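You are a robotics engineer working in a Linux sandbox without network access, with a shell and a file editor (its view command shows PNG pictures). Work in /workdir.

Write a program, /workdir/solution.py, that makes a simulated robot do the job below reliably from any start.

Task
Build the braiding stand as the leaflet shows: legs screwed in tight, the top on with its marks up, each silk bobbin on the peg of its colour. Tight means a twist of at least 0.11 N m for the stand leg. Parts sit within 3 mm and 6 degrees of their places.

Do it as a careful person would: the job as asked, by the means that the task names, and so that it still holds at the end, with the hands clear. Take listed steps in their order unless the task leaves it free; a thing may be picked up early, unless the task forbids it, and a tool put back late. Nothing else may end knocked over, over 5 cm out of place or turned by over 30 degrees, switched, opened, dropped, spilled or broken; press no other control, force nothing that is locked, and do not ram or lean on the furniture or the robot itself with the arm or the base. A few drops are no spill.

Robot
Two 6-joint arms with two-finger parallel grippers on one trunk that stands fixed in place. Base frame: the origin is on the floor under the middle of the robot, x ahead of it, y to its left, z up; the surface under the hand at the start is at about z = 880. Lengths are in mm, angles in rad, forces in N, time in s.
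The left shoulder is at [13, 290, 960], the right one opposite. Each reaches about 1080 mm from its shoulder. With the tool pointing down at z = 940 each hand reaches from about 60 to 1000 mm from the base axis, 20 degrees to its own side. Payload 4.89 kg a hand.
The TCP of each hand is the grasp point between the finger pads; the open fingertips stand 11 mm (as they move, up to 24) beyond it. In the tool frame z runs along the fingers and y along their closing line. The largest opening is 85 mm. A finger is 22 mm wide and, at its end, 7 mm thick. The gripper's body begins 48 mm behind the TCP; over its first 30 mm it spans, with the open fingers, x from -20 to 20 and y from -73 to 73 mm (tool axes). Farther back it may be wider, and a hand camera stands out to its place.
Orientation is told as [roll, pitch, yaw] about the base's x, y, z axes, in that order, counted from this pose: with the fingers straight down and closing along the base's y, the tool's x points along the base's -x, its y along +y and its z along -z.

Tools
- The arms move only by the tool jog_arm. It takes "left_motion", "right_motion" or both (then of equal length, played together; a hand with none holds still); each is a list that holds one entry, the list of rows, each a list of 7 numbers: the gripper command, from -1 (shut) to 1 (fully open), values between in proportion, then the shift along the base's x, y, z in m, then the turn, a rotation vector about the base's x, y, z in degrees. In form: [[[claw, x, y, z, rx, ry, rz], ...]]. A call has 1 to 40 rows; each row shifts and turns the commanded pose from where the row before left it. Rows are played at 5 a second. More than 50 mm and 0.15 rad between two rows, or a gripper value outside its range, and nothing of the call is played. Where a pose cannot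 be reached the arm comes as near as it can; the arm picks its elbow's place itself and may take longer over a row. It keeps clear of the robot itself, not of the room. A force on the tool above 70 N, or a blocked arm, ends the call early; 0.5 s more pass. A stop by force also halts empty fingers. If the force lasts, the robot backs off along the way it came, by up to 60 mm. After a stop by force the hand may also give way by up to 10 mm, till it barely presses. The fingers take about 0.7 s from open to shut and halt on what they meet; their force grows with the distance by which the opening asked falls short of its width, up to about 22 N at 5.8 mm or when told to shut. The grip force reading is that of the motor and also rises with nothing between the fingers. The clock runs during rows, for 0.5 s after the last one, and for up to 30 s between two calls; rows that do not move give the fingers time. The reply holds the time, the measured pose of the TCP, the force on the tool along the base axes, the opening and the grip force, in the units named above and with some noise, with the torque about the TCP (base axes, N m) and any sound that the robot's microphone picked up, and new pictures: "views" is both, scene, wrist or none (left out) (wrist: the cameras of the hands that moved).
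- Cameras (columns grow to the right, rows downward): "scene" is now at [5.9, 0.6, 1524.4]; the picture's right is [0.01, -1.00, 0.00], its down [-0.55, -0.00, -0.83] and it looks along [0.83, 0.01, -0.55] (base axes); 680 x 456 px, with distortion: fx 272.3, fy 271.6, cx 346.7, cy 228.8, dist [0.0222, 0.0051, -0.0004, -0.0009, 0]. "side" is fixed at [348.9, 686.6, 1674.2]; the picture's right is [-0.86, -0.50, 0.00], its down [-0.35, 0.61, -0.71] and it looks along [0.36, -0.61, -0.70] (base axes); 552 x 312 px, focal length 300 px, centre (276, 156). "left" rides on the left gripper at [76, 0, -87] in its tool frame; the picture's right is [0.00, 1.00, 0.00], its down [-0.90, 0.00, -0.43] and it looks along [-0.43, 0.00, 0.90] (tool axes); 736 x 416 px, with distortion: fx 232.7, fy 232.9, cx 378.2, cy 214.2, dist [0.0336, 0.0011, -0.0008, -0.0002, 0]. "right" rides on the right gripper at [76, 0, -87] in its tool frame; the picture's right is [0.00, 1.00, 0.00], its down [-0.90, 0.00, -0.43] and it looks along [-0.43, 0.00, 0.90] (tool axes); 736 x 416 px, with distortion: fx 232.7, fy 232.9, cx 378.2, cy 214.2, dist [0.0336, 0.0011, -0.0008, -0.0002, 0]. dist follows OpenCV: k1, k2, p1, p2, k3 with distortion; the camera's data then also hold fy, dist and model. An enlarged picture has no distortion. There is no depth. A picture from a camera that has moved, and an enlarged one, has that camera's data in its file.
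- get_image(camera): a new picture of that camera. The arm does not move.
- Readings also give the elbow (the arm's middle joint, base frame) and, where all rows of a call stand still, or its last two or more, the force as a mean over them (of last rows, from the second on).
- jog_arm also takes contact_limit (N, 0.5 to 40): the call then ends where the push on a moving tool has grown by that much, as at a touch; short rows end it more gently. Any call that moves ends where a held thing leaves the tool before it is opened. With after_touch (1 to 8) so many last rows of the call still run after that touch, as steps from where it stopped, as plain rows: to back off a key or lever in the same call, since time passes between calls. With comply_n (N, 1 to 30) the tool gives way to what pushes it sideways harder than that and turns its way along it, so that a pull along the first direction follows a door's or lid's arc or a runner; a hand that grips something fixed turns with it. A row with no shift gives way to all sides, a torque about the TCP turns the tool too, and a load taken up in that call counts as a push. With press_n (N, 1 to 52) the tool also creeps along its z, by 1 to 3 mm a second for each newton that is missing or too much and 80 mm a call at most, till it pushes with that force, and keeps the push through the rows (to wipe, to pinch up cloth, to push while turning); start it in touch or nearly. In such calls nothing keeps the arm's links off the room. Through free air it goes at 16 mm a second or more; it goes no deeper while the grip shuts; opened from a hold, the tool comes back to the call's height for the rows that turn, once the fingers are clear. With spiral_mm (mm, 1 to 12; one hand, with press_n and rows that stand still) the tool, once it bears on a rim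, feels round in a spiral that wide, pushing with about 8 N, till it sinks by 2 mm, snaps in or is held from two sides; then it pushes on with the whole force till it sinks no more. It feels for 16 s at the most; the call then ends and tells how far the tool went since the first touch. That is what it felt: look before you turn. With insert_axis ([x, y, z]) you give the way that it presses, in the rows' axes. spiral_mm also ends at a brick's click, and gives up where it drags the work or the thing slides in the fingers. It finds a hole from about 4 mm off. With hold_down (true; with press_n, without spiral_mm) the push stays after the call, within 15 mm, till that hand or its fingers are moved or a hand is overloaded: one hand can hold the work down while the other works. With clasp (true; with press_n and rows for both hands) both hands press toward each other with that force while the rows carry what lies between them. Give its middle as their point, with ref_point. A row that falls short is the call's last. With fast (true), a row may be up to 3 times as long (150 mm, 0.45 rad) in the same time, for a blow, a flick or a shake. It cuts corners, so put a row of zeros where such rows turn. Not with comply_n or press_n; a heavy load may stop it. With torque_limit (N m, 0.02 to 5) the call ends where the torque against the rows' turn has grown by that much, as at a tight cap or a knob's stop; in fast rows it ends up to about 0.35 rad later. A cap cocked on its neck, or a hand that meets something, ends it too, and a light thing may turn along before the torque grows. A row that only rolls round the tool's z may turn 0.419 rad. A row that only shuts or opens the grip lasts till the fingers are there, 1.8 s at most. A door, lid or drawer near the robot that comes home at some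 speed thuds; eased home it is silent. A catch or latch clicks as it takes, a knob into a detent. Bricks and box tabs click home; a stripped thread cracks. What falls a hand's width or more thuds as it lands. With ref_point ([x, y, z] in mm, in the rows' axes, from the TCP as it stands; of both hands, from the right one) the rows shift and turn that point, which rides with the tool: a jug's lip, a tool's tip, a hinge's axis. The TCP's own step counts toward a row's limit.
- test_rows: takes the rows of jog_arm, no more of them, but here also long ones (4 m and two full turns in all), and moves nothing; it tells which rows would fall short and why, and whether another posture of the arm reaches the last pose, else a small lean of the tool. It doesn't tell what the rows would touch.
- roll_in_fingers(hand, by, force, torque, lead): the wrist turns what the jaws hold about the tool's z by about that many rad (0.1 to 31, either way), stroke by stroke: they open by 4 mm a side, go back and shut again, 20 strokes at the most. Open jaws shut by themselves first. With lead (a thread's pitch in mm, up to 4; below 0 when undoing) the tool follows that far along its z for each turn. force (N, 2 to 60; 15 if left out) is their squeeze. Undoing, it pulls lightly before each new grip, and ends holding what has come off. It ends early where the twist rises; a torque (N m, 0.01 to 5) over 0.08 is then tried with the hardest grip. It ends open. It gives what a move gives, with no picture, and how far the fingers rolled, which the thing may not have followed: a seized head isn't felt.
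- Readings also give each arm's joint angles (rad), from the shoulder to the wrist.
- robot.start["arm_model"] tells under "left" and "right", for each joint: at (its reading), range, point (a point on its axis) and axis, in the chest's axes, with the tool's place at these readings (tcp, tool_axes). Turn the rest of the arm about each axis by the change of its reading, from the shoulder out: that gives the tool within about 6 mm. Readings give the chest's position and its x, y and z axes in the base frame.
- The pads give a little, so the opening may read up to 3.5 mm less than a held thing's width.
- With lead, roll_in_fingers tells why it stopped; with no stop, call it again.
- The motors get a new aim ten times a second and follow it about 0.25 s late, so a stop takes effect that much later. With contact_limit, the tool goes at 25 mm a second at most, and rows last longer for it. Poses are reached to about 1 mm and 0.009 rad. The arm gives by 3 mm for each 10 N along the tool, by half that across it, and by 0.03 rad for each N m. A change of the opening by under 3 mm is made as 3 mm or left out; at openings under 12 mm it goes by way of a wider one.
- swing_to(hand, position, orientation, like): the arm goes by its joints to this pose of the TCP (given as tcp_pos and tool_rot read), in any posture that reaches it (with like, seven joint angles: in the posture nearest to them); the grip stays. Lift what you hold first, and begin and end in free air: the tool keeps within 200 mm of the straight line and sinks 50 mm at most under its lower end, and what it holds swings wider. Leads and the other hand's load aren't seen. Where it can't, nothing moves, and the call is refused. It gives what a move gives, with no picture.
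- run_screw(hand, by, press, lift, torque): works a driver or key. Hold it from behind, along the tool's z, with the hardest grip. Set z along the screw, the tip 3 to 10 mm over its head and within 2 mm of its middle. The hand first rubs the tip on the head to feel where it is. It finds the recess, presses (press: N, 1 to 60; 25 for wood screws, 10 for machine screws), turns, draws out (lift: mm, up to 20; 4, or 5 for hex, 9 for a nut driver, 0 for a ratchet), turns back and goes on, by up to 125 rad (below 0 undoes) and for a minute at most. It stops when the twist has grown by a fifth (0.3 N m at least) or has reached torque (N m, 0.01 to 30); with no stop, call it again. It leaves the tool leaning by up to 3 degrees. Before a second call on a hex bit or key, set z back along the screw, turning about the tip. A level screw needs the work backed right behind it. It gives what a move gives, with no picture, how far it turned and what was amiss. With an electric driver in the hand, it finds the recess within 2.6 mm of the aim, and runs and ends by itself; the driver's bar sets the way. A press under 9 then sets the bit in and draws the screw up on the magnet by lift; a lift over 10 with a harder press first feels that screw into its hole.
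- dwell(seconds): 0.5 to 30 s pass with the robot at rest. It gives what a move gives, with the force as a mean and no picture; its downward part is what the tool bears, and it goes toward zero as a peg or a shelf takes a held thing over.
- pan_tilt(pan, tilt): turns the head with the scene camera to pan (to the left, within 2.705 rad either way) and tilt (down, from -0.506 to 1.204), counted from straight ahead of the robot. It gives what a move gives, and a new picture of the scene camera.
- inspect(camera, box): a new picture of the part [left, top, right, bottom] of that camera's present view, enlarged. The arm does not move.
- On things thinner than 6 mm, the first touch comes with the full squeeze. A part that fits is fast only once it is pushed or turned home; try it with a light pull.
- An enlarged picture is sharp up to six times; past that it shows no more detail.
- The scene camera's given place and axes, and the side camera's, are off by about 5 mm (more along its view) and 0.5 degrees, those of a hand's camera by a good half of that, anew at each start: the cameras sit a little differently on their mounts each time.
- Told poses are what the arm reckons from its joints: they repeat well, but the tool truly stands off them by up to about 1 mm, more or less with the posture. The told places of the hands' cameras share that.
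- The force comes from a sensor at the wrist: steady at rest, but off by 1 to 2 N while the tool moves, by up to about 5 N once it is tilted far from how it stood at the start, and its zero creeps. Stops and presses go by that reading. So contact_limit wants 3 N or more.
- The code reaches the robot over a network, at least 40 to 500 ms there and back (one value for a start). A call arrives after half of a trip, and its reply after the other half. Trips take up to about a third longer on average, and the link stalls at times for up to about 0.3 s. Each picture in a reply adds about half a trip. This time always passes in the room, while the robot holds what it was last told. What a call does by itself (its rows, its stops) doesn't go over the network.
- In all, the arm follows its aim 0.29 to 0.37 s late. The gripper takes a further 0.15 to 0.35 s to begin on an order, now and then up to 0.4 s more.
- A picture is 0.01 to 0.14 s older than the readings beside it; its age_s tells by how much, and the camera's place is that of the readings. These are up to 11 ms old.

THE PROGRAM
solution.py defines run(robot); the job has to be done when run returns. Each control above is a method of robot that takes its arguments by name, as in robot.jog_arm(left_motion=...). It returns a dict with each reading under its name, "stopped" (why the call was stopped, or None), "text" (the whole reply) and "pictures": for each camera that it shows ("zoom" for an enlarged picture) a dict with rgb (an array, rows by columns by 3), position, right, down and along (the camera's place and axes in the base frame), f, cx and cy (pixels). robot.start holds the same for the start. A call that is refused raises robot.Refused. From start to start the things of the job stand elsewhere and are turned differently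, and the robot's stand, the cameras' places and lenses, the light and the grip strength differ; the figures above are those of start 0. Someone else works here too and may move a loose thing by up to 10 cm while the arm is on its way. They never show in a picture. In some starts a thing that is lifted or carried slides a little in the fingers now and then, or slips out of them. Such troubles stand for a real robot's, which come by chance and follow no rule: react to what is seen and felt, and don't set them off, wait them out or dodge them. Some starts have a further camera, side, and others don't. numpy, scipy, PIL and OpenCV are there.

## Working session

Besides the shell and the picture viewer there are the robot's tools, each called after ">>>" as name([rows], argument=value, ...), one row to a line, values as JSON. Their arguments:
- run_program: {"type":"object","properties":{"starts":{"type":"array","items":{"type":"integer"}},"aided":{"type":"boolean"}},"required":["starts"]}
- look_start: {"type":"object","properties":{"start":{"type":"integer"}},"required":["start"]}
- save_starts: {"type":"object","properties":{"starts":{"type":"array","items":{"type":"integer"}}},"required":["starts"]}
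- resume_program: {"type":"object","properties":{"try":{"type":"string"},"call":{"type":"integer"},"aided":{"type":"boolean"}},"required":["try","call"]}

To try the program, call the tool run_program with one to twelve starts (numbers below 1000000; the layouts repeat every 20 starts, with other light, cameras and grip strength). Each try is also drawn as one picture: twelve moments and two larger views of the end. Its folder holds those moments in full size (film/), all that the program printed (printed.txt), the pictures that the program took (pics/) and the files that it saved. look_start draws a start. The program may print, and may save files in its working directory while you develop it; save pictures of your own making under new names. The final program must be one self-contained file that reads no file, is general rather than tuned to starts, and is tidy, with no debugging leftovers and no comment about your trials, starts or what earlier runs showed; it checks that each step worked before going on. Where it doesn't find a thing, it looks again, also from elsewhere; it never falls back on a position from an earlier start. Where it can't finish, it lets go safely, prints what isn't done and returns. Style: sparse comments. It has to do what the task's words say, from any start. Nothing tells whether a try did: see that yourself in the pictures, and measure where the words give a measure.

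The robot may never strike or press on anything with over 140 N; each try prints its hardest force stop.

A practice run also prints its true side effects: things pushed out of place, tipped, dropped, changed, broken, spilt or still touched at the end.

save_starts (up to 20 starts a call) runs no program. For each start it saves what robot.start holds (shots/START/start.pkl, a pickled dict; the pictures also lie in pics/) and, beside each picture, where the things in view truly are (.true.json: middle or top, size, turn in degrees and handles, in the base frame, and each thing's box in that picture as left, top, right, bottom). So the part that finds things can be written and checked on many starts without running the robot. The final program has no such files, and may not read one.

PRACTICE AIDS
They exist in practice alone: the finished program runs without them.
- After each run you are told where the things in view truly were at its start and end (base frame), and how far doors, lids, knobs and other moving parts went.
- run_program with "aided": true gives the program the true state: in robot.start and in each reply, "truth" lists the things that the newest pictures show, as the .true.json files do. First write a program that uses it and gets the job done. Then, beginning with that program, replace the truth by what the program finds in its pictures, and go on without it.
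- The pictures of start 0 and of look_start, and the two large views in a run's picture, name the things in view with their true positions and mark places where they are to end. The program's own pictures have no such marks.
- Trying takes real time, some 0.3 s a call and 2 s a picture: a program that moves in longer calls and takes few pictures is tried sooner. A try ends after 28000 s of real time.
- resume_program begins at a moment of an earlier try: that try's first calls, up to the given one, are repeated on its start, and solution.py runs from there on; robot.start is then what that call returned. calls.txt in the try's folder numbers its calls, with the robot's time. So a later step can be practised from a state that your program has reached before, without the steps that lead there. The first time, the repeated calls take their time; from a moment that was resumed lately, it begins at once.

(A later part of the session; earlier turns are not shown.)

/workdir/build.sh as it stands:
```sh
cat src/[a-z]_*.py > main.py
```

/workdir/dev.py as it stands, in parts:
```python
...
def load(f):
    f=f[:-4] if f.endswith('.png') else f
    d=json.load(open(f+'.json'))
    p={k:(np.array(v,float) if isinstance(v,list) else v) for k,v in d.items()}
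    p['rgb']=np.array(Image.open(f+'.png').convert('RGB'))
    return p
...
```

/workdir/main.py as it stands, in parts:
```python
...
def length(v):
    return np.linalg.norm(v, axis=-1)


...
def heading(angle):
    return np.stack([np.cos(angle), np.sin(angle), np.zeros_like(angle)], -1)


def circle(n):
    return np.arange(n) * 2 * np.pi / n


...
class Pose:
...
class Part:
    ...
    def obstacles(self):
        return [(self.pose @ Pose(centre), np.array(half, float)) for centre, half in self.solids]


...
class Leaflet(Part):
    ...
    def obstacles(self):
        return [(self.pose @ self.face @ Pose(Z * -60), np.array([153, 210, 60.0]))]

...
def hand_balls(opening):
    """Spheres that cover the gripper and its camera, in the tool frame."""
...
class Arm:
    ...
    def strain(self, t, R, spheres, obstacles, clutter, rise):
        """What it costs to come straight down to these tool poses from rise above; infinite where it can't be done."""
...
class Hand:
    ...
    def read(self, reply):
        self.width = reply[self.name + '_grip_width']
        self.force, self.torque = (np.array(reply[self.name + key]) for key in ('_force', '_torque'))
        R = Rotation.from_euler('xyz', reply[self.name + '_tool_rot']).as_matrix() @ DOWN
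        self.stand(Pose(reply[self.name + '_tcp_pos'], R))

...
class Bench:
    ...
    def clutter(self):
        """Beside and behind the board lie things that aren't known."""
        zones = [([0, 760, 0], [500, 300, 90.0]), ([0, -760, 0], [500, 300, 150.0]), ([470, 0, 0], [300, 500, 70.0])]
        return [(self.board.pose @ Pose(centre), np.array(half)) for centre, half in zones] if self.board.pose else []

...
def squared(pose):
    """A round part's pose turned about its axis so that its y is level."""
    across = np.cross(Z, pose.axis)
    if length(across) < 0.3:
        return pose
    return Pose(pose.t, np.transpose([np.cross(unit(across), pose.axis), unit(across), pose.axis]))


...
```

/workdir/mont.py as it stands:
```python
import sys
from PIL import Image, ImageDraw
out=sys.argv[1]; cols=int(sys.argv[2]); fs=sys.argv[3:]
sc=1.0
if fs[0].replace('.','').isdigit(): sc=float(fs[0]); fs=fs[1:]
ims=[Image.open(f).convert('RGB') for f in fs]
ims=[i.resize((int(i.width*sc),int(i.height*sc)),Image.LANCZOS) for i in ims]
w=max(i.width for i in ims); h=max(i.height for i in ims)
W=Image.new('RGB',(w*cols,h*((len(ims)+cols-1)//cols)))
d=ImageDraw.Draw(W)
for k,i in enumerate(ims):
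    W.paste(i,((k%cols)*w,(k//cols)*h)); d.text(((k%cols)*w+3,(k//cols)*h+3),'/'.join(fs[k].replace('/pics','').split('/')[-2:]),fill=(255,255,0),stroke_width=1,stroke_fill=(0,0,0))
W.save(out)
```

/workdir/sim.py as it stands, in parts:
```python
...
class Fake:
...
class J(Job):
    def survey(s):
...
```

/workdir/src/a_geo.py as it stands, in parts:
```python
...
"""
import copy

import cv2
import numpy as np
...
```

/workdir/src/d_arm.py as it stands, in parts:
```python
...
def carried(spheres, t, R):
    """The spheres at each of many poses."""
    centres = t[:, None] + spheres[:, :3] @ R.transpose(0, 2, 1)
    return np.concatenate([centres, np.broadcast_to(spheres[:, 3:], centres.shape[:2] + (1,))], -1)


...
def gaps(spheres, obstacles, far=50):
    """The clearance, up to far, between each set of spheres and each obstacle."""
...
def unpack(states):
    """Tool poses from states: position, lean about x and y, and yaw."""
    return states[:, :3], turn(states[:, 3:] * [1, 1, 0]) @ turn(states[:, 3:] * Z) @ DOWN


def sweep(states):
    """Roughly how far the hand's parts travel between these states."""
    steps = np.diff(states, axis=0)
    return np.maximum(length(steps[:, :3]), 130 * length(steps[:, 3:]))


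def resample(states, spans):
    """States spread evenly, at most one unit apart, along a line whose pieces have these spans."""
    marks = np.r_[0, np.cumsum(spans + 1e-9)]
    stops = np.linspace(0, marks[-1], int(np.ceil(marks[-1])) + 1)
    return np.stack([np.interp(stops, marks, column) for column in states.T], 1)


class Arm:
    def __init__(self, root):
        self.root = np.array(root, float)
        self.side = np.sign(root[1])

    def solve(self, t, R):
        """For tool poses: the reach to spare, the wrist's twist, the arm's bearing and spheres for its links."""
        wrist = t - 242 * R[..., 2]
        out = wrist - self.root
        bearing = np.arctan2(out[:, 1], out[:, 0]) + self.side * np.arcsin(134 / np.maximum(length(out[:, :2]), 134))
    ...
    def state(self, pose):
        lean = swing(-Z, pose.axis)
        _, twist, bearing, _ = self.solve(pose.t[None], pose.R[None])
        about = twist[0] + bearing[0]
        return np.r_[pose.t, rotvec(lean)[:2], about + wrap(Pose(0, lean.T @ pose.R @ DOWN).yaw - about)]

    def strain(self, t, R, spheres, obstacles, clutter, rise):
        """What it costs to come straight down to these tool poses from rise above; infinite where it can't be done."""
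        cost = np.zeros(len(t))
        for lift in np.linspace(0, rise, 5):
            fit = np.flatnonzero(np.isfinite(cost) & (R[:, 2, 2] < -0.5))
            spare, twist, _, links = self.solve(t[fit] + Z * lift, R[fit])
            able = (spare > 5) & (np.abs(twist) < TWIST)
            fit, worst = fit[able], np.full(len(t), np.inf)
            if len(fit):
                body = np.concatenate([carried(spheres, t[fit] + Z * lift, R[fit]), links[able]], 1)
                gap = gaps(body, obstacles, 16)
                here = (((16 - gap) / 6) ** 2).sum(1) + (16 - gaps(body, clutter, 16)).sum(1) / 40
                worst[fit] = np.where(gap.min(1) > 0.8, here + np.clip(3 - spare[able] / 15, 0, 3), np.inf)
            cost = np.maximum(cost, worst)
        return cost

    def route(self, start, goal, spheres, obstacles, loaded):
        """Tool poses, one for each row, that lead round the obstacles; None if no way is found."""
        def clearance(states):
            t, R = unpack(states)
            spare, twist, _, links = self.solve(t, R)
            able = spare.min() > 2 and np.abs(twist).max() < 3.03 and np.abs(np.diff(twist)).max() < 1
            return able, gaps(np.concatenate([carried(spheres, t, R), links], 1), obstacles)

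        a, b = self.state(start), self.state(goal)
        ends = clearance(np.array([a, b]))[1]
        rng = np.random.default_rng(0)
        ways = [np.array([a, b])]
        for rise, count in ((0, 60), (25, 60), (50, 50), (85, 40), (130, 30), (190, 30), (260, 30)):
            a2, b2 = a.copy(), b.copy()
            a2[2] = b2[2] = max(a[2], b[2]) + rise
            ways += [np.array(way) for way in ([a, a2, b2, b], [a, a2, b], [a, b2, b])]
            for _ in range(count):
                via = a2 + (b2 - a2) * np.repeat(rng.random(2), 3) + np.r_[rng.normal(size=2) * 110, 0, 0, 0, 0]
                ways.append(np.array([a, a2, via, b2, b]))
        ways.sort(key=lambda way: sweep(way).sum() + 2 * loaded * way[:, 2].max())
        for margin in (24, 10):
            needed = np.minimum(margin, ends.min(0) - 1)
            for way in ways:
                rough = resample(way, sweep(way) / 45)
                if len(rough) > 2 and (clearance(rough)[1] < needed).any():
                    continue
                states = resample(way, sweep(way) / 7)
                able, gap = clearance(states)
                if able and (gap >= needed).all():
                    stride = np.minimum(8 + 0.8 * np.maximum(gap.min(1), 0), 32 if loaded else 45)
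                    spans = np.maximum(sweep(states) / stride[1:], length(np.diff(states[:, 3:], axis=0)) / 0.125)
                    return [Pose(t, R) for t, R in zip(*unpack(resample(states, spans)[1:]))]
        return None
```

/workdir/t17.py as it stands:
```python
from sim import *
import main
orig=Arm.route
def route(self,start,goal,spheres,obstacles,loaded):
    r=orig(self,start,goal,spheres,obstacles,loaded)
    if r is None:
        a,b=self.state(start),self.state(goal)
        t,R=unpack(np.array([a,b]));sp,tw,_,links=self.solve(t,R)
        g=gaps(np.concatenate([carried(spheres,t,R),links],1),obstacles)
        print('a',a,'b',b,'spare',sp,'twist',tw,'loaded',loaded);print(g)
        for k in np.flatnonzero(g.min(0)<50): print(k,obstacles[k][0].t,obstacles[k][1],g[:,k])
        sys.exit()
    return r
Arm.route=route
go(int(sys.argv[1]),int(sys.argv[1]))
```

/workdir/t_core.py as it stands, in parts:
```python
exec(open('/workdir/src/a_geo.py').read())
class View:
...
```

```bash
cd /workdir; python3 - <<'E'
s=open('src/d_arm.py').read()
i=s.index('    def route(')
s=s[:i]+'''    def route(self, start, goal, spheres, obstacles, loaded):
        """Tool poses, one for each row, that lead round the obstacles; None if no way is found."""
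        def clearance(states):
            t, R = unpack(states)
            spare, twist, _, links = self.solve(t, R)
            able = spare.min() > 2 and np.abs(twist).max() < 3.03 and np.abs(np.diff(twist)).max() < 1
            return able, gaps(np.concatenate([carried(spheres, t, R), links], 1), obstacles)

        def hits(way, needed, stride):
            return (clearance(resample(way, sweep(way) / stride + 0.6))[1] < needed).any()

        def way_out(end, needed):
            """The nearest state from which the hand can go straight up."""
            for shift in [0 * X] + [heading(angle) * far + Z * far * slope for far in (25, 50, 80, 120)
                                    for slope in (1, 0.2) for angle in circle(12)]:
                out = end + np.r_[shift, 0, 0, 0]
                way = np.array([end, out, out + np.r_[Z * 220, 0, 0, 0]])
                if not hits(way, needed, 9) and clearance(way[:2])[0]:
                    return out
            return end

        a, b = self.state(start), self.state(goal)
        ends = clearance(np.array([a, b]))[1]
        rng = np.random.default_rng(0)
        for margin in (24, 10):
            needed = np.minimum(margin, ends.min(0) - 1)
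            a1, b1 = (way_out(end, np.minimum(margin, gap - 0.5)) for end, gap in zip((a, b), ends))
            ways = [[a, b], [a, a1, b], [a, b1, b], [a, a1, b1, b]]
            for rise in (0, 25, 50, 85, 130, 190, 260):
                a2, b2 = a1.copy(), b1.copy()
                a2[2] = b2[2] = max(a1[2], b1[2]) + rise
                middles = [[a2], [b2], [a2, b2]]
                for _ in range(40):
                    via = a2 + (b2 - a2) * np.repeat(rng.random(2), 3) + np.r_[rng.normal(size=2) * 110, 0, 0, 0, 0]
                    middles.append([a2, via, b2])
                ways += [[a, a1, *middle, b1, b] for middle in middles]
            for way in sorted(map(np.array, ways), key=lambda way: sweep(way).sum() + 2 * loaded * way[:, 2].max()):
                if hits(way, needed, 45):
                    continue
                states = resample(way, sweep(way) / 7)
                able, gap = clearance(states)
                if able and (gap >= needed).all():
                    stride = np.minimum(8 + 0.8 * np.maximum(gap.min(1), 0), 32 if loaded else 45)
                    spans = np.maximum(sweep(states) / stride[1:], length(np.diff(states[:, 3:], axis=0)) / 0.125)
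                    return [Pose(t, R) for t, R in zip(*unpack(resample(states, spans)[1:]))]
        return None
'''
open('src/d_arm.py','w').write(s)
E
sh build.sh; (python3 sim.py 0 1 2 3 4 5 6 7 8 9 > v/s1.txt 2>&1 & python3 sim.py 10 11 12 13 14 15 16 17 18 19 > v/s2.txt 2>&1; wait); cat v/s1.txt v/s2.txt
```

```text
0 Lr0/44>0 Lr0/44>0 Lr0/44>0 Lr0/44>0 Tl0/72>0 Yr21/54>21 Gr21/54>21 Br21/54>21 [no free way for the right hand][no free way for the right hand][no free way for the right hand][no free way for the right hand][no free way for the right hand][no free way for the right hand]FAILED 1207 35s
1 Lr0/44>0 Lr0/44>0 Lr0/44>0 Lr0/44>0 Tl0/72>0 Bl22/54>21 Yl21/54>21 Rl21/54>21 Gl21/54>21  1259 4s
2 Lr0/44>0 Lr19/44>19 Ll0/44Lr0/44>0 Lr0/44>0 Tl0/72>0 Yl21/54>21 Gl21/54>21 Bl21/54>21 [no hand can bring the red bobbin to its place][no hand can bring the red bobbin to its place][no hand can bring the red bobbin to its place][no hand can bring the red bobbin to its place][no hand can bring the red bobbin to its place][no hand can bring the red bobbin to its place]FAILED 1244 16s
3 Lr0/44>0 Lr0/44>0 Lr0/44>0 Lr0/44>0 Tl0/72>0 Gl21/54>21 Yr21/54>21 Rr21/54>21 Bl21/54>21  1337 4s
4 Lr0/44>0 Lr0/44>0 Lr0/44>0 Lr0/44>0 Tl0/72>0 Yr21/54>21 Rr22/54>21 Gr21/54>21 Br21/54[no free way for the right hand][no free way for the right hand][no free way for the right hand][no free way for the right hand][no free way for the right hand][no free way for the right hand]FAILED 1249 32s
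5 Lr0/44>0 Lr0/44>0 Lr0/44>0 Lr0/44>0 Tl0/72>0 Br21/54>21 [no free way for the right hand][no free way for the right hand][no free way for the right hand][no free way for the right hand][no free way for the right hand][no free way for the right hand]FAILED 1116 32s
6 Lr0/44>0 Lr20/44>19 Ll0/44Lr0/44>0 Lr0/44>0 Tl0/72>0 Yl22/54>21 Bl21/54>21 Gl21/54>21 Rl21/54>21  1324 3s
7 Lr0/44>0 Lr0/44>0 Lr0/44>0 Lr0/44>0 Tl0/72>0 Yl21/54>21 Gl21/54>21 Bl21/54>21 Rl21/54>21  1298 4s
8 Lr0/44>0 Lr0/44>0 Lr0/44>0 Lr0/44>0 Tl0/72>0 Gl21/54>21 Bl22/54>21 Yl21/54>21 Rl21/54>21  1276 9s
9 Lr0/44>0 Lr0/44>0 Lr0/44>0 Lr0/44>0 Tl0/72>0 Gr22/54>22 Yr21/54>22 Br21/54>21 [no free way for the right hand][no free way for the right hand][no free way for the right hand][no free way for the right hand][no free way for the right hand][no free way for the right hand]FAILED 1207 69s
10 Lr0/44>0 Lr0/44>0 Lr0/44>0 Lr0/44>0 Tl0/72>0 Yl22/54>22 Gl21/54>21 Bl22/54>22 Rl21/54>21  1232 3s
11 Lr0/44>0 Lr0/44>0 Lr0/44>0 Lr0/44>0 Tl0/72>0 Bl22/54>21 Gr21/54>21 Rr21/54>21 Yr21/54>21  1285 4s
12 Lr0/44>0 Lr0/44>0 Lr0/44>0 Lr0/44>0 Tl0/72>0 Bl21/54>21 Rl22/54>21 Yl21/54>21 Gr21/54>21  1301 4s
13 Lr0/44>0 Lr0/44>0 Lr0/44>0 Lr0/44>0 Tl0/72>0 Gr21/54>21 Yr21/54>21 Rr21/54>21 Bl21/54>21  1278 3s
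14 Lr0/44>0 Lr0/44>0 Lr0/44>0 Lr0/44>0 Tr0/72>0 Rr22/54>21 Yr21/54>21 Bl21/54>21 Gl21/54>21  1278 7s
15 Lr0/44>0 Lr0/44>0 Lr0/44>0 Lr0/44>0 Tl0/72>0 Rl21/54>21 Bl21/54>21 Yl21/54>21 Gl21/54>21  1272 4s
16 Lr0/44>0 Lr0/44>0 Lr0/44>0 Lr0/44>0 Tl0/72>0 Rl21/54>21 [no free way for the left hand][no free way for the left hand][no free way for the left hand][no free way for the left hand][no free way for the left hand][no free way for the left hand]FAILED 1094 33s
17 Lr0/44>0 Lr0/44>0 Lr0/44>0 Lr0/44>0 Tl0/72>0 Rl21/54>21 Yr21/54>21 Gr21/54>21 Bl21/54>21  1290 4s
18 Lr0/44>0 Lr0/44>0 Lr0/44>0 Lr0/44>0 Tl0/72>0 [no free way for the left hand][no free way for the left hand][no free way for the left hand][no free way for the left hand][no free way for the left hand][no free way for the left hand]FAILED 1054 32s
19 Lr0/44>0 Lr0/44>0 Lr0/44>0 Lr0/44>0 Tl0/72>0 [no free way for the left hand][no free way for the left hand][no free way for the left hand][no free way for the left hand][no free way for the left hand][no free way for the left hand]FAILED 1042 38s
```

```bash
cd /workdir; for n in 4 5 16 18 19; do python3 t17.py $n | grep -v '^ *\[.*50\. .*50\. .*50\. '; done
```

```text
a [ 766.   -117.5   972.13   -0.38    0.     -1.57] b [638.   121.5  996.13  -0.38   0.    -1.57] spare [75.88 15.7 ] twist [-1.94 -2.28] loaded True
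1 [670.  15. 886.] [148. 441.   6.] [48. 50.]
2 [ 770. -265.  901.] [ 22. 115.   9.] [33.72 50.  ]
4 [602.  15. 904.] [ 70. 130.  12.] [50. 48.]
6 [638. 117. 929.] [ 4. 13.] [50.   22.83]
11 [639.  52. 991.] [12. 75.] [50.   35.01]
12 [639.  52. 994.] [ 5. 88.] [50.   40.31]
17 [ 602.   15. 1075.] [74.  9.] [50.   14.99]
18 [566. 117. 936.] [18. 20.] [50.   33.41]
23 [1140.   15.  892.] [300. 500.  70.] [36.17 50.  ]
a [635.75 120.89 998.13  -0.33  -0.19  -1.05] b [719.18 -58.82 974.13  -0.27   0.27  -2.36] spare [62.56 33.3 ] twist [-1.76 -2.75] loaded False
4 [602.  15. 904.] [ 70. 130.  12.] [50.   42.88]
6 [638. 117. 929.] [ 4. 13.] [42. 50.]
9 [565.  52. 991.] [12. 75.] [32.17 50.  ]
10 [565.  52. 994.] [ 5. 88.] [39.17 50.  ]
11 [639.  52. 991.] [12. 75.] [31.82 50.  ]
12 [639.  52. 994.] [ 5. 88.] [38.82 50.  ]
15 [639. -22. 991.] [12. 75.] [50.   25.55]
16 [639. -22. 994.] [ 5. 88.] [50.   32.55]
17 [ 602.   15. 1075.] [74.  9.] [15.02 19.56]
19 [638. 117. 936.] [18. 20.] [22.62 50.  ]
21 [716. -62. 912.] [18. 20.] [50.   22.62]
a [567.16 171.34 998.13  -0.37   0.1   -1.83] b [ 670.18 -206.82  974.13   -0.27    0.27   -2.36] spare [301.61   9.46] twist [-1.8  -1.83] loaded False
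5 [566. 167. 929.] [ 4. 13.] [42. 50.]
6 [638. 167. 929.] [ 4. 13.] [48.59 50.  ]
9 [565. 102. 991.] [12. 75.] [40.06 50.  ]
10 [565. 102. 994.] [ 5. 88.] [40.78 50.  ]
11 [639. 102. 991.] [12. 75.] [41.85 50.  ]
12 [639. 102. 994.] [ 5. 88.] [48.85 50.  ]
17 [ 602.   65. 1075.] [74.  9.] [15.48 50.  ]
18 [566. 167. 936.] [18. 20.] [22.62 50.  ]
19 [ 667. -210.  912.] [18. 20.] [50.   22.62]
a [ 646.92    2.96 1126.5     0.      0.     -1.83] b [716.89  37.25 974.13  -0.19   0.33  -2.62] spare [85.01 66.58] twist [-1.4  -2.39] loaded False
4 [602.  15. 904.] [ 70. 130.  12.] [50.   46.69]
11 [639.  52. 991.] [12. 75.] [50.   33.78]
12 [639.  52. 994.] [ 5. 88.] [45.05 40.78]
16 [639. -22. 994.] [ 5. 88.] [45.29 50.  ]
17 [ 602.   15. 1075.] [74.  9.] [25.63 16.61]
18 [793.  -5. 912.] [18. 20.] [50.   42.14]
19 [713.  35. 912.] [18. 20.] [50.   31.28]
a [ 557.08    2.96 1126.5     0.      0.     -1.31] b [ 614.75 -171.89  974.13    0.33   -0.19    1.05] spare [143.91  44.4 ] twist [-0.82  1.83] loaded False
10 [565.  52. 994.] [ 5. 88.] [45.05 50.  ]
14 [565. -22. 994.] [ 5. 88.] [45.29 50.  ]
17 [ 602.   15. 1075.] [74.  9.] [25.63 50.  ]
21 [ 617. -168.  912.] [18. 20.] [50.   31.28]
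```

```bash
cd /workdir; python3 - <<'E'
s=open('src/d_arm.py').read()
i=s.index('    def route(')
s=s[:i]+'''    def route(self, start, goal, spheres, obstacles, loaded):
        """Tool poses, one for each row, that lead round the obstacles; None if no way is found."""
        def inspect(states):
            t, R = unpack(states)
            spare, twist, _, links = self.solve(t, R)
            unwound = np.abs(twist - self.side * 0 - (states[:, 5] - _)) < 2
            able = (spare > 2) & (np.abs(twist) < 3.03) & unwound
            return able, gaps(np.concatenate([carried(spheres, t, R), links], 1), obstacles)

        def free(states):
            able, gap = inspect(states)
            return able & (gap >= needed).all(1)

        def passable(a, b):
            way = np.array([a, b])
            return all(free(resample(way, sweep(way) / stride + 0.5)).all() for stride in (50, 7))

        ends = np.array([self.state(start), self.state(goal)])
        for margin in (24, 10):
            needed = np.minimum(margin, inspect(ends)[1].min(0) - 1)
            stops = waypoints(*ends)
            way = shortest_way(np.r_[ends, stops[free(stops)]], passable, loaded / 300)
            if way is not None:
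                states = resample(way, sweep(way) / 7)
                stride = np.clip(8 + 0.8 * inspect(states)[1].min(1), 8, 32 if loaded else 45)
                spans = np.maximum(sweep(states) / stride[1:], length(np.diff(states[:, 3:], axis=0)) / 0.125)
                return [Pose(t, R) for t, R in zip(*unpack(resample(states, spans)[1:]))]
        return None
'''
s=s.replace("np.abs(twist - self.side * 0 - (states[:, 5] - _)) < 2","np.abs(twist + bearing - states[:, 5]) < 2").replace("spare, twist, _, links = self.solve(t, R)\n            unwound","spare, twist, bearing, links = self.solve(t, R)\n            unwound")
s=s.replace('''class Arm:
''','''def waypoints(a, b, count=130):
    """States that a way from a to b might pass: close round each of them, and scattered between."""
    shifts = [Z * rise for rise in (25, 50, 85, 130, 190)]
    shifts += [(heading(angle) + Z * slope) * far for angle in circle(10) for far, slope in ((40, 1), (70, 0.3), (110, 1))]
    shifts = np.c_[shifts, np.zeros((len(shifts), 3))]
    rng = np.random.default_rng(0)
    between = a + (b - a) * np.clip(rng.uniform(-0.1, 1.1, (count, 1)) + rng.normal(size=(count, 2)).repeat(3, 1) * 0.2, 0, 1)
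    between[:, :2] += rng.normal(size=(count, 2)) * 130
    between[:, 2] += rng.uniform(0, 230, count)
    return np.r_[a + shifts, b + shifts, between]


def shortest_way(states, passable, height_cost):
    """A* from the first state to the second; a step is tested only when its turn has come."""
    steps = states[:, None] - states
    distance = np.maximum(length(steps[..., :3]), 130 * length(steps[..., 3:]))
    height = (states[:, None, 2] + states[:, 2]) / 2 - states[:, 2].min()
    cost = distance * (1 + height_cost * height) + 20
    ways, spent, queue = {}, {}, [(0, 0, 0)]
    for _ in range(1500):
        while queue and queue[0][1] in ways:
            heapq.heappop(queue)
        if not queue:
            break
        _, node, parent = heapq.heappop(queue)
        if node == 0 or passable(states[parent], states[node]):
            ways[node], spent[node] = ways.get(parent, []) + [node], spent.get(parent, 0) + cost[parent, node]
            if node == 1:
                return states[ways[node]]
            for other in set(range(len(states))) - set(ways):
                heapq.heappush(queue, (spent[node] + cost[node, other] + 1.2 * distance[other, 1], other, node))
    return None


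class Arm:
''')
s=s.replace("np.clip(3 - spare[able] / 15, 0, 3)","np.clip(6 - spare[able] / 15, 0, 6)")
open('src/d_arm.py','w').write(s)
s=open('src/a_geo.py').read()
s=s.replace("import copy\n","import copy\nimport heapq\n")
open('src/a_geo.py','w').write(s)
E
sh build.sh; (python3 sim.py 0 1 2 3 4 5 6 7 8 9 > v/s1.txt 2>&1 & python3 sim.py 10 11 12 13 14 15 16 17 18 19 > v/s2.txt 2>&1; wait); cat v/s1.txt v/s2.txt
```

```text
0 Lr0/44>0 Lr0/44>0 Lr0/44>0 Lr0/44>0 Tl0/72>0 Yr22/54>21 Gl21/54>22 Bl21/54>21 Rr21/54>21  1306 5s
1 Lr0/44>0 Lr0/44>0 Lr0/44>0 Lr0/44>0 Tl0/72>0 Bl22/54>21 Yl21/54>21 Rl21/54>21 Gl21/54>21  1240 4s
2 Lr0/44>0 Lr35/44>35 Ll0/44Lr0/44>0 Lr0/44>0 Tl0/72>0 Yl21/54>21 Gl21/54>21 Bl21/54>21 [no hand can bring the red bobbin to its place][no hand can bring the red bobbin to its place][no hand can bring the red bobbin to its place][no hand can bring the red bobbin to its place][no hand can bring the red bobbin to its place][no hand can bring the red bobbin to its place]FAILED 1231 14s
3 Lr0/44>0 Lr0/44>0 Lr0/44>0 Lr0/44>0 Tl0/72>0 Gl21/54>21 Yr21/54>21 Rl21/54>21 Bl21/54>21  1282 3s
4 Lr0/44>0 Lr0/44>0 Lr0/44>0 Lr0/44>0 Tl0/72>0 Yr21/54>21 Rr21/54>21 Gl21/54>21 Bl55/54>54  1276 4s
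5 Lr0/44>0 Lr0/44>0 Lr0/44>0 Lr0/44>0 Tl0/72>0 Br21/54>21 Gr21/54>21 Rl22/54>21 Yr21/54>21  1303 5s
6 Lr0/44>0 Lr34/44>34 Ll0/44Lr0/44>0 Lr0/44>0 Tl0/72>0 Yl22/54>21 Bl21/54>21 Gl21/54>21 Rl21/54>21  1313 5s
7 Lr0/44>0 Lr0/44>0 Lr0/44>0 Lr0/44>0 Tl0/72>0 Yr21/54>21 Gl21/54>22 Bl22/54>22 Rl21/54>21  1281 3s
8 Lr0/44>0 Lr0/44>0 Lr0/44>0 Lr0/44>0 Tl0/72>0 Gl21/54>21 Bl21/54>21 Yl21/54>21 Rl21/54>21  1241 4s
9 Lr0/44>0 Lr0/44>0 Lr0/44>0 Lr0/44>0 Tl0/72>0 Gr22/54>21 Yr22/54>21 Br21/54>21 Rl21/54>21  1274 4s
10 Lr0/44>0 Lr0/44>0 Lr0/44>0 Lr0/44>0 Tl0/72>0 Yl22/54>21 Gr21/54>21 Bl21/54>21 Rl21/54>21  1252 3s
11 Lr0/44>0 Lr0/44>0 Lr0/44>0 Lr0/44>0 Tl0/72>0 Bl22/54>21 Gr21/54>21 Rr21/54>21 Yr21/54>21  1261 4s
12 Lr0/44>0 Lr0/44>0 Lr0/44>0 Lr0/44>0 Tl0/72>0 Br21/54>21 Rr21/54>21 Yr21/54>21 Gr21/54>21  1264 7s
13 Lr0/44>0 Lr0/44>0 Lr0/44>0 Lr0/44>0 Tl0/72>0 Gr21/54>21 Yr21/54>21 Rl21/54>21 Bl21/54>21  1239 3s
14 Lr0/44>0 Lr0/44>0 Lr0/44>0 Lr0/44>0 Tl0/72>0 Rr21/54>21 Yr21/54>21 Bl21/54>21 Gr22/54>21  1285 4s
15 Lr0/44>0 Lr0/44>0 Lr0/44>0 Lr0/44>0 Tl0/72>0 Rr21/54>21 Br21/54>21 Yl21/54>21 Gr21/54>21  1337 7s
16 Lr0/44>0 Lr0/44>0 Lr0/44>0 Lr0/44>0 Tl0/72>0 Rl21/54>21 Bl32/54>32 Gl21/54>21 [no hand can bring the yellow bobbin to its place][no hand can bring the yellow bobbin to its place][no hand can bring the yellow bobbin to its place][no hand can bring the yellow bobbin to its place][no hand can bring the yellow bobbin to its place][no hand can bring the yellow bobbin to its place]FAILED 1212 19s
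17 Lr0/44>0 Lr0/44>0 Lr0/44>0 Lr0/44>0 Tl0/72>0 Rl21/54>21 Yr21/54>21 Gr21/54>21 Bl21/54>21  1263 3s
18 Lr0/44>0 Lr0/44>0 Lr0/44>0 Lr0/44>0 Tl0/72>0 Bl22/54>21 Yr21/54>21 Gr21/54>21 Rr21/54>21  1263 4s
19 Lr0/44>0 Lr0/44>0 Lr0/44>0 Lr0/44>0 Tl0/72>0 Gr22/54>21 Rl22/54>22 Bl45/54>45 Yl35/54>board Yl57/54>32  1347 6s
```

```bash
cd /workdir; cat > t18.py <<'E'
from sim import *
for n in (2,16,19):
    T=json.load(open(glob.glob(f'shots/{n}/pics/*scene.true.json')[0]));T=T['things'] if isinstance(T,dict) else T
    print(n)
    for t in T: print('  ',t['name'],t['centre'],t['yaw'],t['tilt'])
E
python3 t18.py; ls shots/2/pics; python3 mont.py v/m.png 2 1.4 shots/2/pics/*scene.png shots/16/pics/*scene.png shots/19/pics/*scene.png shots/2/pics/*left.png
```

```text
2
   round stand top [701.0, 486.0, 901.0] 127.0 0
   silk bobbin [573.0, -43.0, 912.0] -151.0 0
   silk bobbin [699.0, -81.0, 912.0] -127.0 0
   silk bobbin [724.0, 92.0, 912.0] -140.0 0
   silk bobbin [849.0, 267.0, 897.0] 83.0 90
   stand leg [770.0, -25.0, 988.0] -90.0 0
   stand leg [770.0, -85.0, 988.0] -90.0 0
   stand leg [770.0, -145.0, 988.0] -90.0 0
   stand leg [770.0, -205.0, 988.0] -90.0 0
   braiding stand base [602.0, 165.0, 917.0] -90.0 0
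   braiding stand board [670.0, 165.0, 895.0] -90.0 0
   paste dauber [850.0, 420.0, 909.0] 90.0 0
16
   round stand top [708.0, 396.0, 901.0] -111.0 0
   silk bobbin [667.0, -210.0, 912.0] -98.0 0
   silk bobbin [612.0, -123.0, 912.0] 128.0 0
   silk bobbin [794.0, 77.0, 912.0] 149.0 0
   silk bobbin [849.0, 167.0, 897.0] -89.0 90
   stand leg [770.0, -125.0, 988.0] -90.0 0
   stand leg [770.0, -185.0, 988.0] -90.0 0
   stand leg [770.0, -245.0, 988.0] -90.0 0
   stand leg [770.0, -305.0, 988.0] -90.0 0
   braiding stand base [602.0, 65.0, 917.0] -90.0 0
   braiding stand board [670.0, 65.0, 895.0] -90.0 0
   paste dauber [850.0, 320.0, 909.0] 90.0 0
19
   round stand top [699.0, 353.0, 901.0] -156.0 0
   silk bobbin [858.0, 143.0, 897.0] -85.0 90
   silk bobbin [679.0, -280.0, 912.0] 96.0 0
   silk bobbin [617.0, -168.0, 912.0] 47.0 0
   silk bobbin [663.0, 190.0, 912.0] 6.0 0
   stand leg [770.0, -175.0, 988.0] -90.0 0
   stand leg [770.0, -235.0, 988.0] -90.0 0
   stand leg [770.0, -295.0, 988.0] -90.0 0
   stand leg [770.0, -355.0, 988.0] -90.0 0
   braiding stand base [602.0, 15.0, 917.0] -90.0 0
   braiding stand board [670.0, 15.0, 895.0] -90.0 0
000_left.json
000_left.png
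000_left.true.json
000_right.json
000_right.png
000_right.true.json
000_scene.json
000_scene.png
000_scene.true.json
000_side.json
000_side.png
000_side.true.json
```

View /workdir/v/m.png

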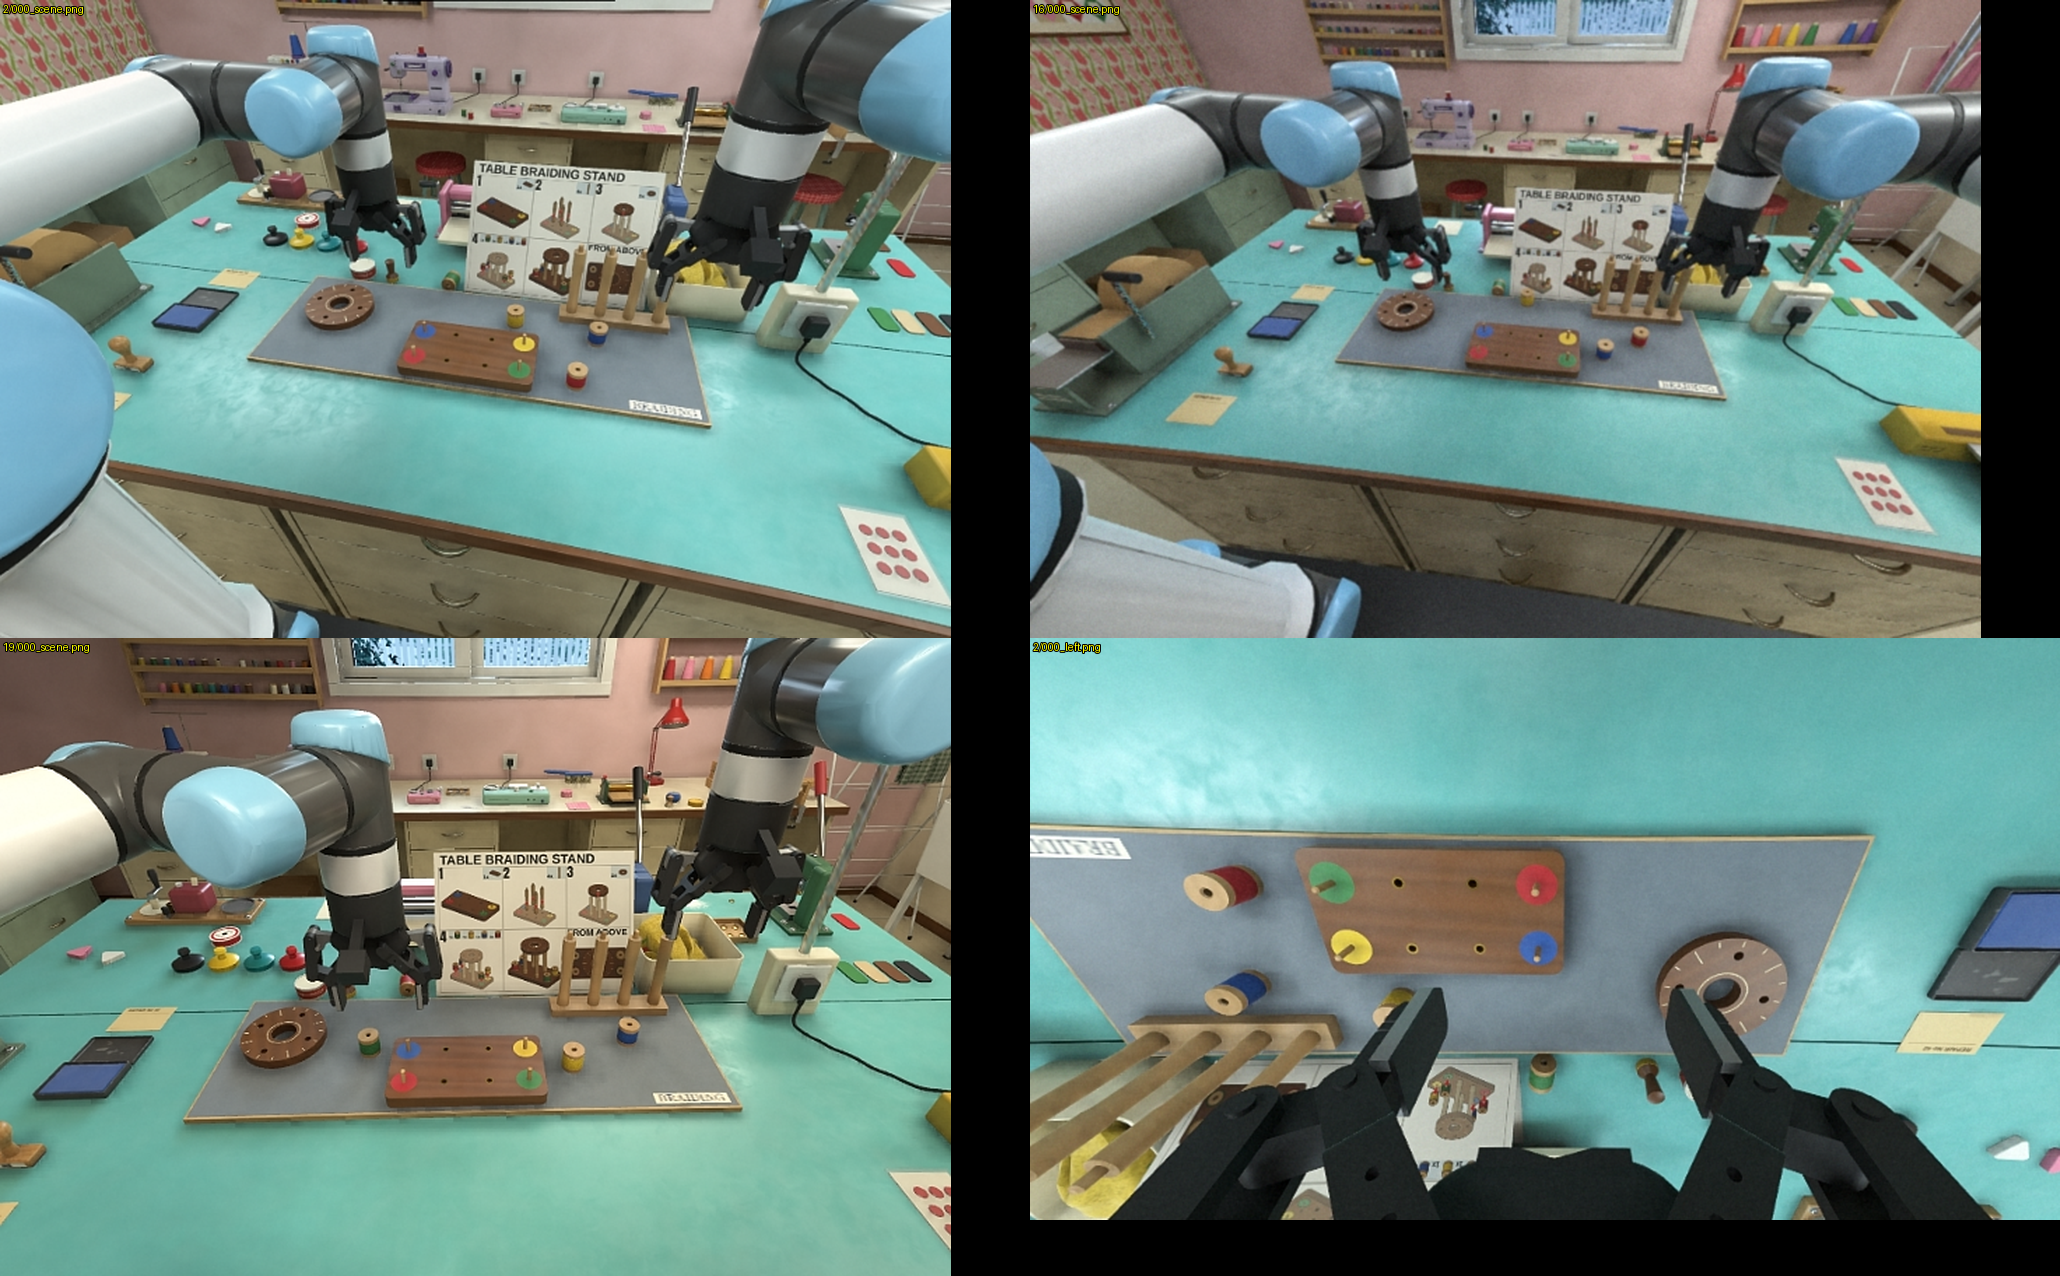

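```bash
cd /workdir; cat > t19.py <<'E'
from sim import *
for n in (2,16,19):
    j=J(Fake(n));j.n=n;j.rng=np.random.default_rng(n);j.shift=lambda B:np.zeros(3);j.survey()
    b=[b for b in j.bobbins if b.pose.tilt>1][0];src=squared(b.pose);print(n,b.pose.t,b.pose.axis)
    ob=j.obstacles(b)
    for g in b.grasps:
        sp=np.r_[hand_balls(g.opening),hand_balls(g.width)]
        t,R=src(g.t),src.R@g.R
        G=gaps(carried(sp,t,R),ob)
        h=j.hands[0];spare,tw,_,_=h.arm.solve(t,R)
        c=h.arm.strain(t,R,sp,ob,j.clutter(),b.rise)
        for k in np.argsort(-G.min(1)*(R[:,2,2]<-.5)-100*(R[:,2,2]<-.5))[:5]: print('  ',g.opening,R[k][:,2],R[k][:,1],G[k][:4],'spare %.0f tw %.1f'%(spare[k],tw[k]),c[k])
E
python3 t19.py
```

```text
2 [849. 267. 897.] [ 0.99 -0.12  0.  ]
   54 [ 0.83 -0.1  -0.54] [-0.12 -0.99  0.  ] [ 2.26  4.73 50.   -1.75] spare 297 tw 3.1 inf
   54 [ 0.7  -0.09 -0.71] [-0.12 -0.99  0.  ] [ 1.92 10.77 50.   -1.94] spare 277 tw 3.1 inf
   54 [ 0.7  -0.09 -0.71] [ 0.12  0.99 -0.  ] [ 1.92  3.92 50.   -1.94] spare 277 tw -0.1 inf
   54 [ 0.57 -0.07 -0.82] [-0.12 -0.99  0.  ] [ 2.01 13.16 50.   -2.29] spare 249 tw 3.0 inf
   54 [ 0.57 -0.07 -0.82] [ 0.12  0.99 -0.  ] [ 2.01 13.16 50.   -2.29] spare 249 tw -0.1 inf
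   45 [ 0.83 -0.1  -0.54] [-0.12 -0.99  0.  ] [ 2.26  4.73 50.   -0.75] spare 297 tw 3.1 inf
   45 [ 0.7  -0.09 -0.71] [-0.12 -0.99  0.  ] [ 1.92 11.47 50.   -0.88] spare 277 tw 3.1 inf
   45 [ 0.7  -0.09 -0.71] [ 0.12  0.99 -0.  ] [ 1.92  3.92 50.   -0.88] spare 277 tw -0.1 inf
   45 [ 0.57 -0.07 -0.82] [ 0.12  0.99 -0.  ] [ 2.01 13.43 50.   -1.05] spare 249 tw -0.1 inf
   45 [ 0.57 -0.07 -0.82] [-0.12 -0.99  0.  ] [ 2.01 13.43 50.   -1.05] spare 249 tw 3.0 inf
   54 [-0.06 -0.5  -0.87] [-0.99  0.12 -0.  ] [ 0.86 -3.92 50.   16.85] spare 102 tw 1.3 inf
   54 [-0.06 -0.5  -0.87] [ 0.99 -0.12  0.  ] [ 0.86 -3.92 50.   16.85] spare 102 tw -1.9 inf
   54 [-0.09 -0.7  -0.71] [ 0.99 -0.12  0.  ] [ 0.84 -4.11 50.   16.04] spare 98 tw -2.0 inf
   54 [-0.09 -0.7  -0.71] [-0.99  0.12 -0.  ] [ 0.84 -4.11 50.   16.04] spare 98 tw 1.1 inf
   54 [-0.03 -0.26 -0.97] [-0.99  0.12 -0.  ] [ 1.7  -4.22 50.   18.16] spare 102 tw 1.4 inf
16 [849. 167. 897.] [-1.   -0.02  0.  ]
   54 [ 0.58 -0.2  -0.79] [ 0.02 -0.97  0.26] [-3.38  9.31 50.   -1.47] spare 233 tw -2.9 inf
   54 [ 0.58 -0.2  -0.79] [-0.02  0.97 -0.26] [-3.38  9.31 50.   -1.47] spare 233 tw 0.3 inf
   54 [ 0.71 -0.17 -0.68] [-0.02  0.97 -0.26] [-3.76  3.17 50.   -1.24] spare 256 tw 0.3 inf
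   54 [ 0.71 -0.17 -0.68] [ 0.02 -0.97  0.26] [-3.76  3.78 50.   -1.24] spare 256 tw -2.9 inf
   54 [ 0.84 -0.13 -0.53] [ 0.02 -0.97  0.26] [-3.87 -3.77 50.   -1.16] spare 269 tw -2.8 inf
   45 [ 0.57  0.01 -0.82] [ 0.02 -1.    0.  ] [ 2.01 15.59 50.   -2.55] spare 215 tw -3.0 inf
   45 [ 0.57  0.01 -0.82] [-0.02  1.    0.  ] [ 2.01 15.59 50.   -2.55] spare 215 tw 0.2 inf
   45 [ 0.71  0.01 -0.71] [-0.02  1.    0.  ] [ 1.92  3.92 50.   -2.56] spare 240 tw 0.2 inf
   45 [ 0.71  0.01 -0.71] [ 0.02 -1.    0.  ] [ 1.92 12.68 50.   -2.56] spare 240 tw -3.0 inf
   45 [ 0.84  0.01 -0.54] [ 0.02 -1.    0.  ] [ 2.26  4.73 50.   -2.57] spare 257 tw -3.0 inf
   54 [ 0.01 -0.71 -0.71] [ 1.    0.02 -0.  ] [ 0.84 -3.7  50.   19.26] spare 128 tw -1.7 inf
   54 [ 0.01 -0.71 -0.71] [-1.   -0.02  0.  ] [ 0.84 -3.7  50.   19.26] spare 128 tw 1.5 inf
   54 [ 0.01 -0.5  -0.87] [-1.   -0.02  0.  ] [ 0.86 -3.74 50.   20.07] spare 114 tw 1.6 inf
   54 [ 0.01 -0.5  -0.87] [ 1.    0.02 -0.  ] [ 0.86 -3.74 50.   20.07] spare 114 tw -1.6 inf
   54 [ 0.02 -0.87 -0.5 ] [-1.   -0.02  0.  ] [ 1.66 -3.78 50.   19.27] spare 136 tw 1.4 inf
19 [858. 143. 897.] [-1.   -0.09  0.  ]
   54 [ 0.84  0.07 -0.54] [ 0.09 -1.    0.  ] [ 2.26  4.73 50.   16.44] spare 232 tw -2.9 inf
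   54 [ 0.57  0.05 -0.82] [ 0.09 -1.    0.  ] [ 2.01 19.31 50.   11.03] spare 193 tw -2.9 7.367745403625845
   54 [ 0.57  0.05 -0.82] [-0.09  1.    0.  ] [ 2.01 19.31 50.   11.03] spare 193 tw 0.3 7.367745403625845
   54 [ 0.7   0.06 -0.71] [-0.09  1.    0.  ] [ 1.92  3.92 50.   14.  ] spare 217 tw 0.2 11.064340709060387
   54 [ 0.7   0.06 -0.71] [ 0.09 -1.    0.  ] [ 1.92 13.37 50.   14.  ] spare 217 tw -2.9 7.20372627955342
   45 [ 0.84  0.07 -0.54] [ 0.09 -1.    0.  ] [ 2.26  4.73 50.   17.54] spare 232 tw -2.9 inf
   45 [ 0.57  0.05 -0.82] [ 0.09 -1.    0.  ] [ 2.01 19.31 50.   13.  ] spare 193 tw -2.9 6.93115800787904
   45 [ 0.57  0.05 -0.82] [-0.09  1.    0.  ] [ 2.01 19.31 50.   13.  ] spare 193 tw 0.3 6.93115800787904
   45 [ 0.7   0.06 -0.71] [-0.09  1.    0.  ] [ 1.92  3.92 50.   15.46] spare 217 tw 0.2 10.961584435489295
   45 [ 0.7   0.06 -0.71] [ 0.09 -1.    0.  ] [ 1.92 13.37 50.   15.46] spare 217 tw -2.9 7.100970005982328
   54 [-0.  0. -1.] [1.   0.09 0.  ] [ 3.31  2.77 50.   17.79] spare 59 tw -1.3 13.302406261366912
   54 [-0.  0. -1.] [-1.   -0.09  0.  ] [ 3.31  2.77 50.   12.33] spare 59 tw 1.8 13.67675344989689
   54 [ 0.02 -0.26 -0.97] [ 1.    0.09 -0.  ] [ 1.7   2.63 50.   40.46] spare 86 tw -1.4 12.799402244578722
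   54 [-0.02  0.26 -0.97] [ 1.    0.09 -0.  ] [ 1.7   2.71 50.    3.28] spare 30 tw -1.2 20.95247716551839
   54 [ 0.02 -0.26 -0.97] [-1.   -0.09  0.  ] [ 1.7   2.63 50.   24.84] spare 86 tw 1.8 12.799402244578722
```

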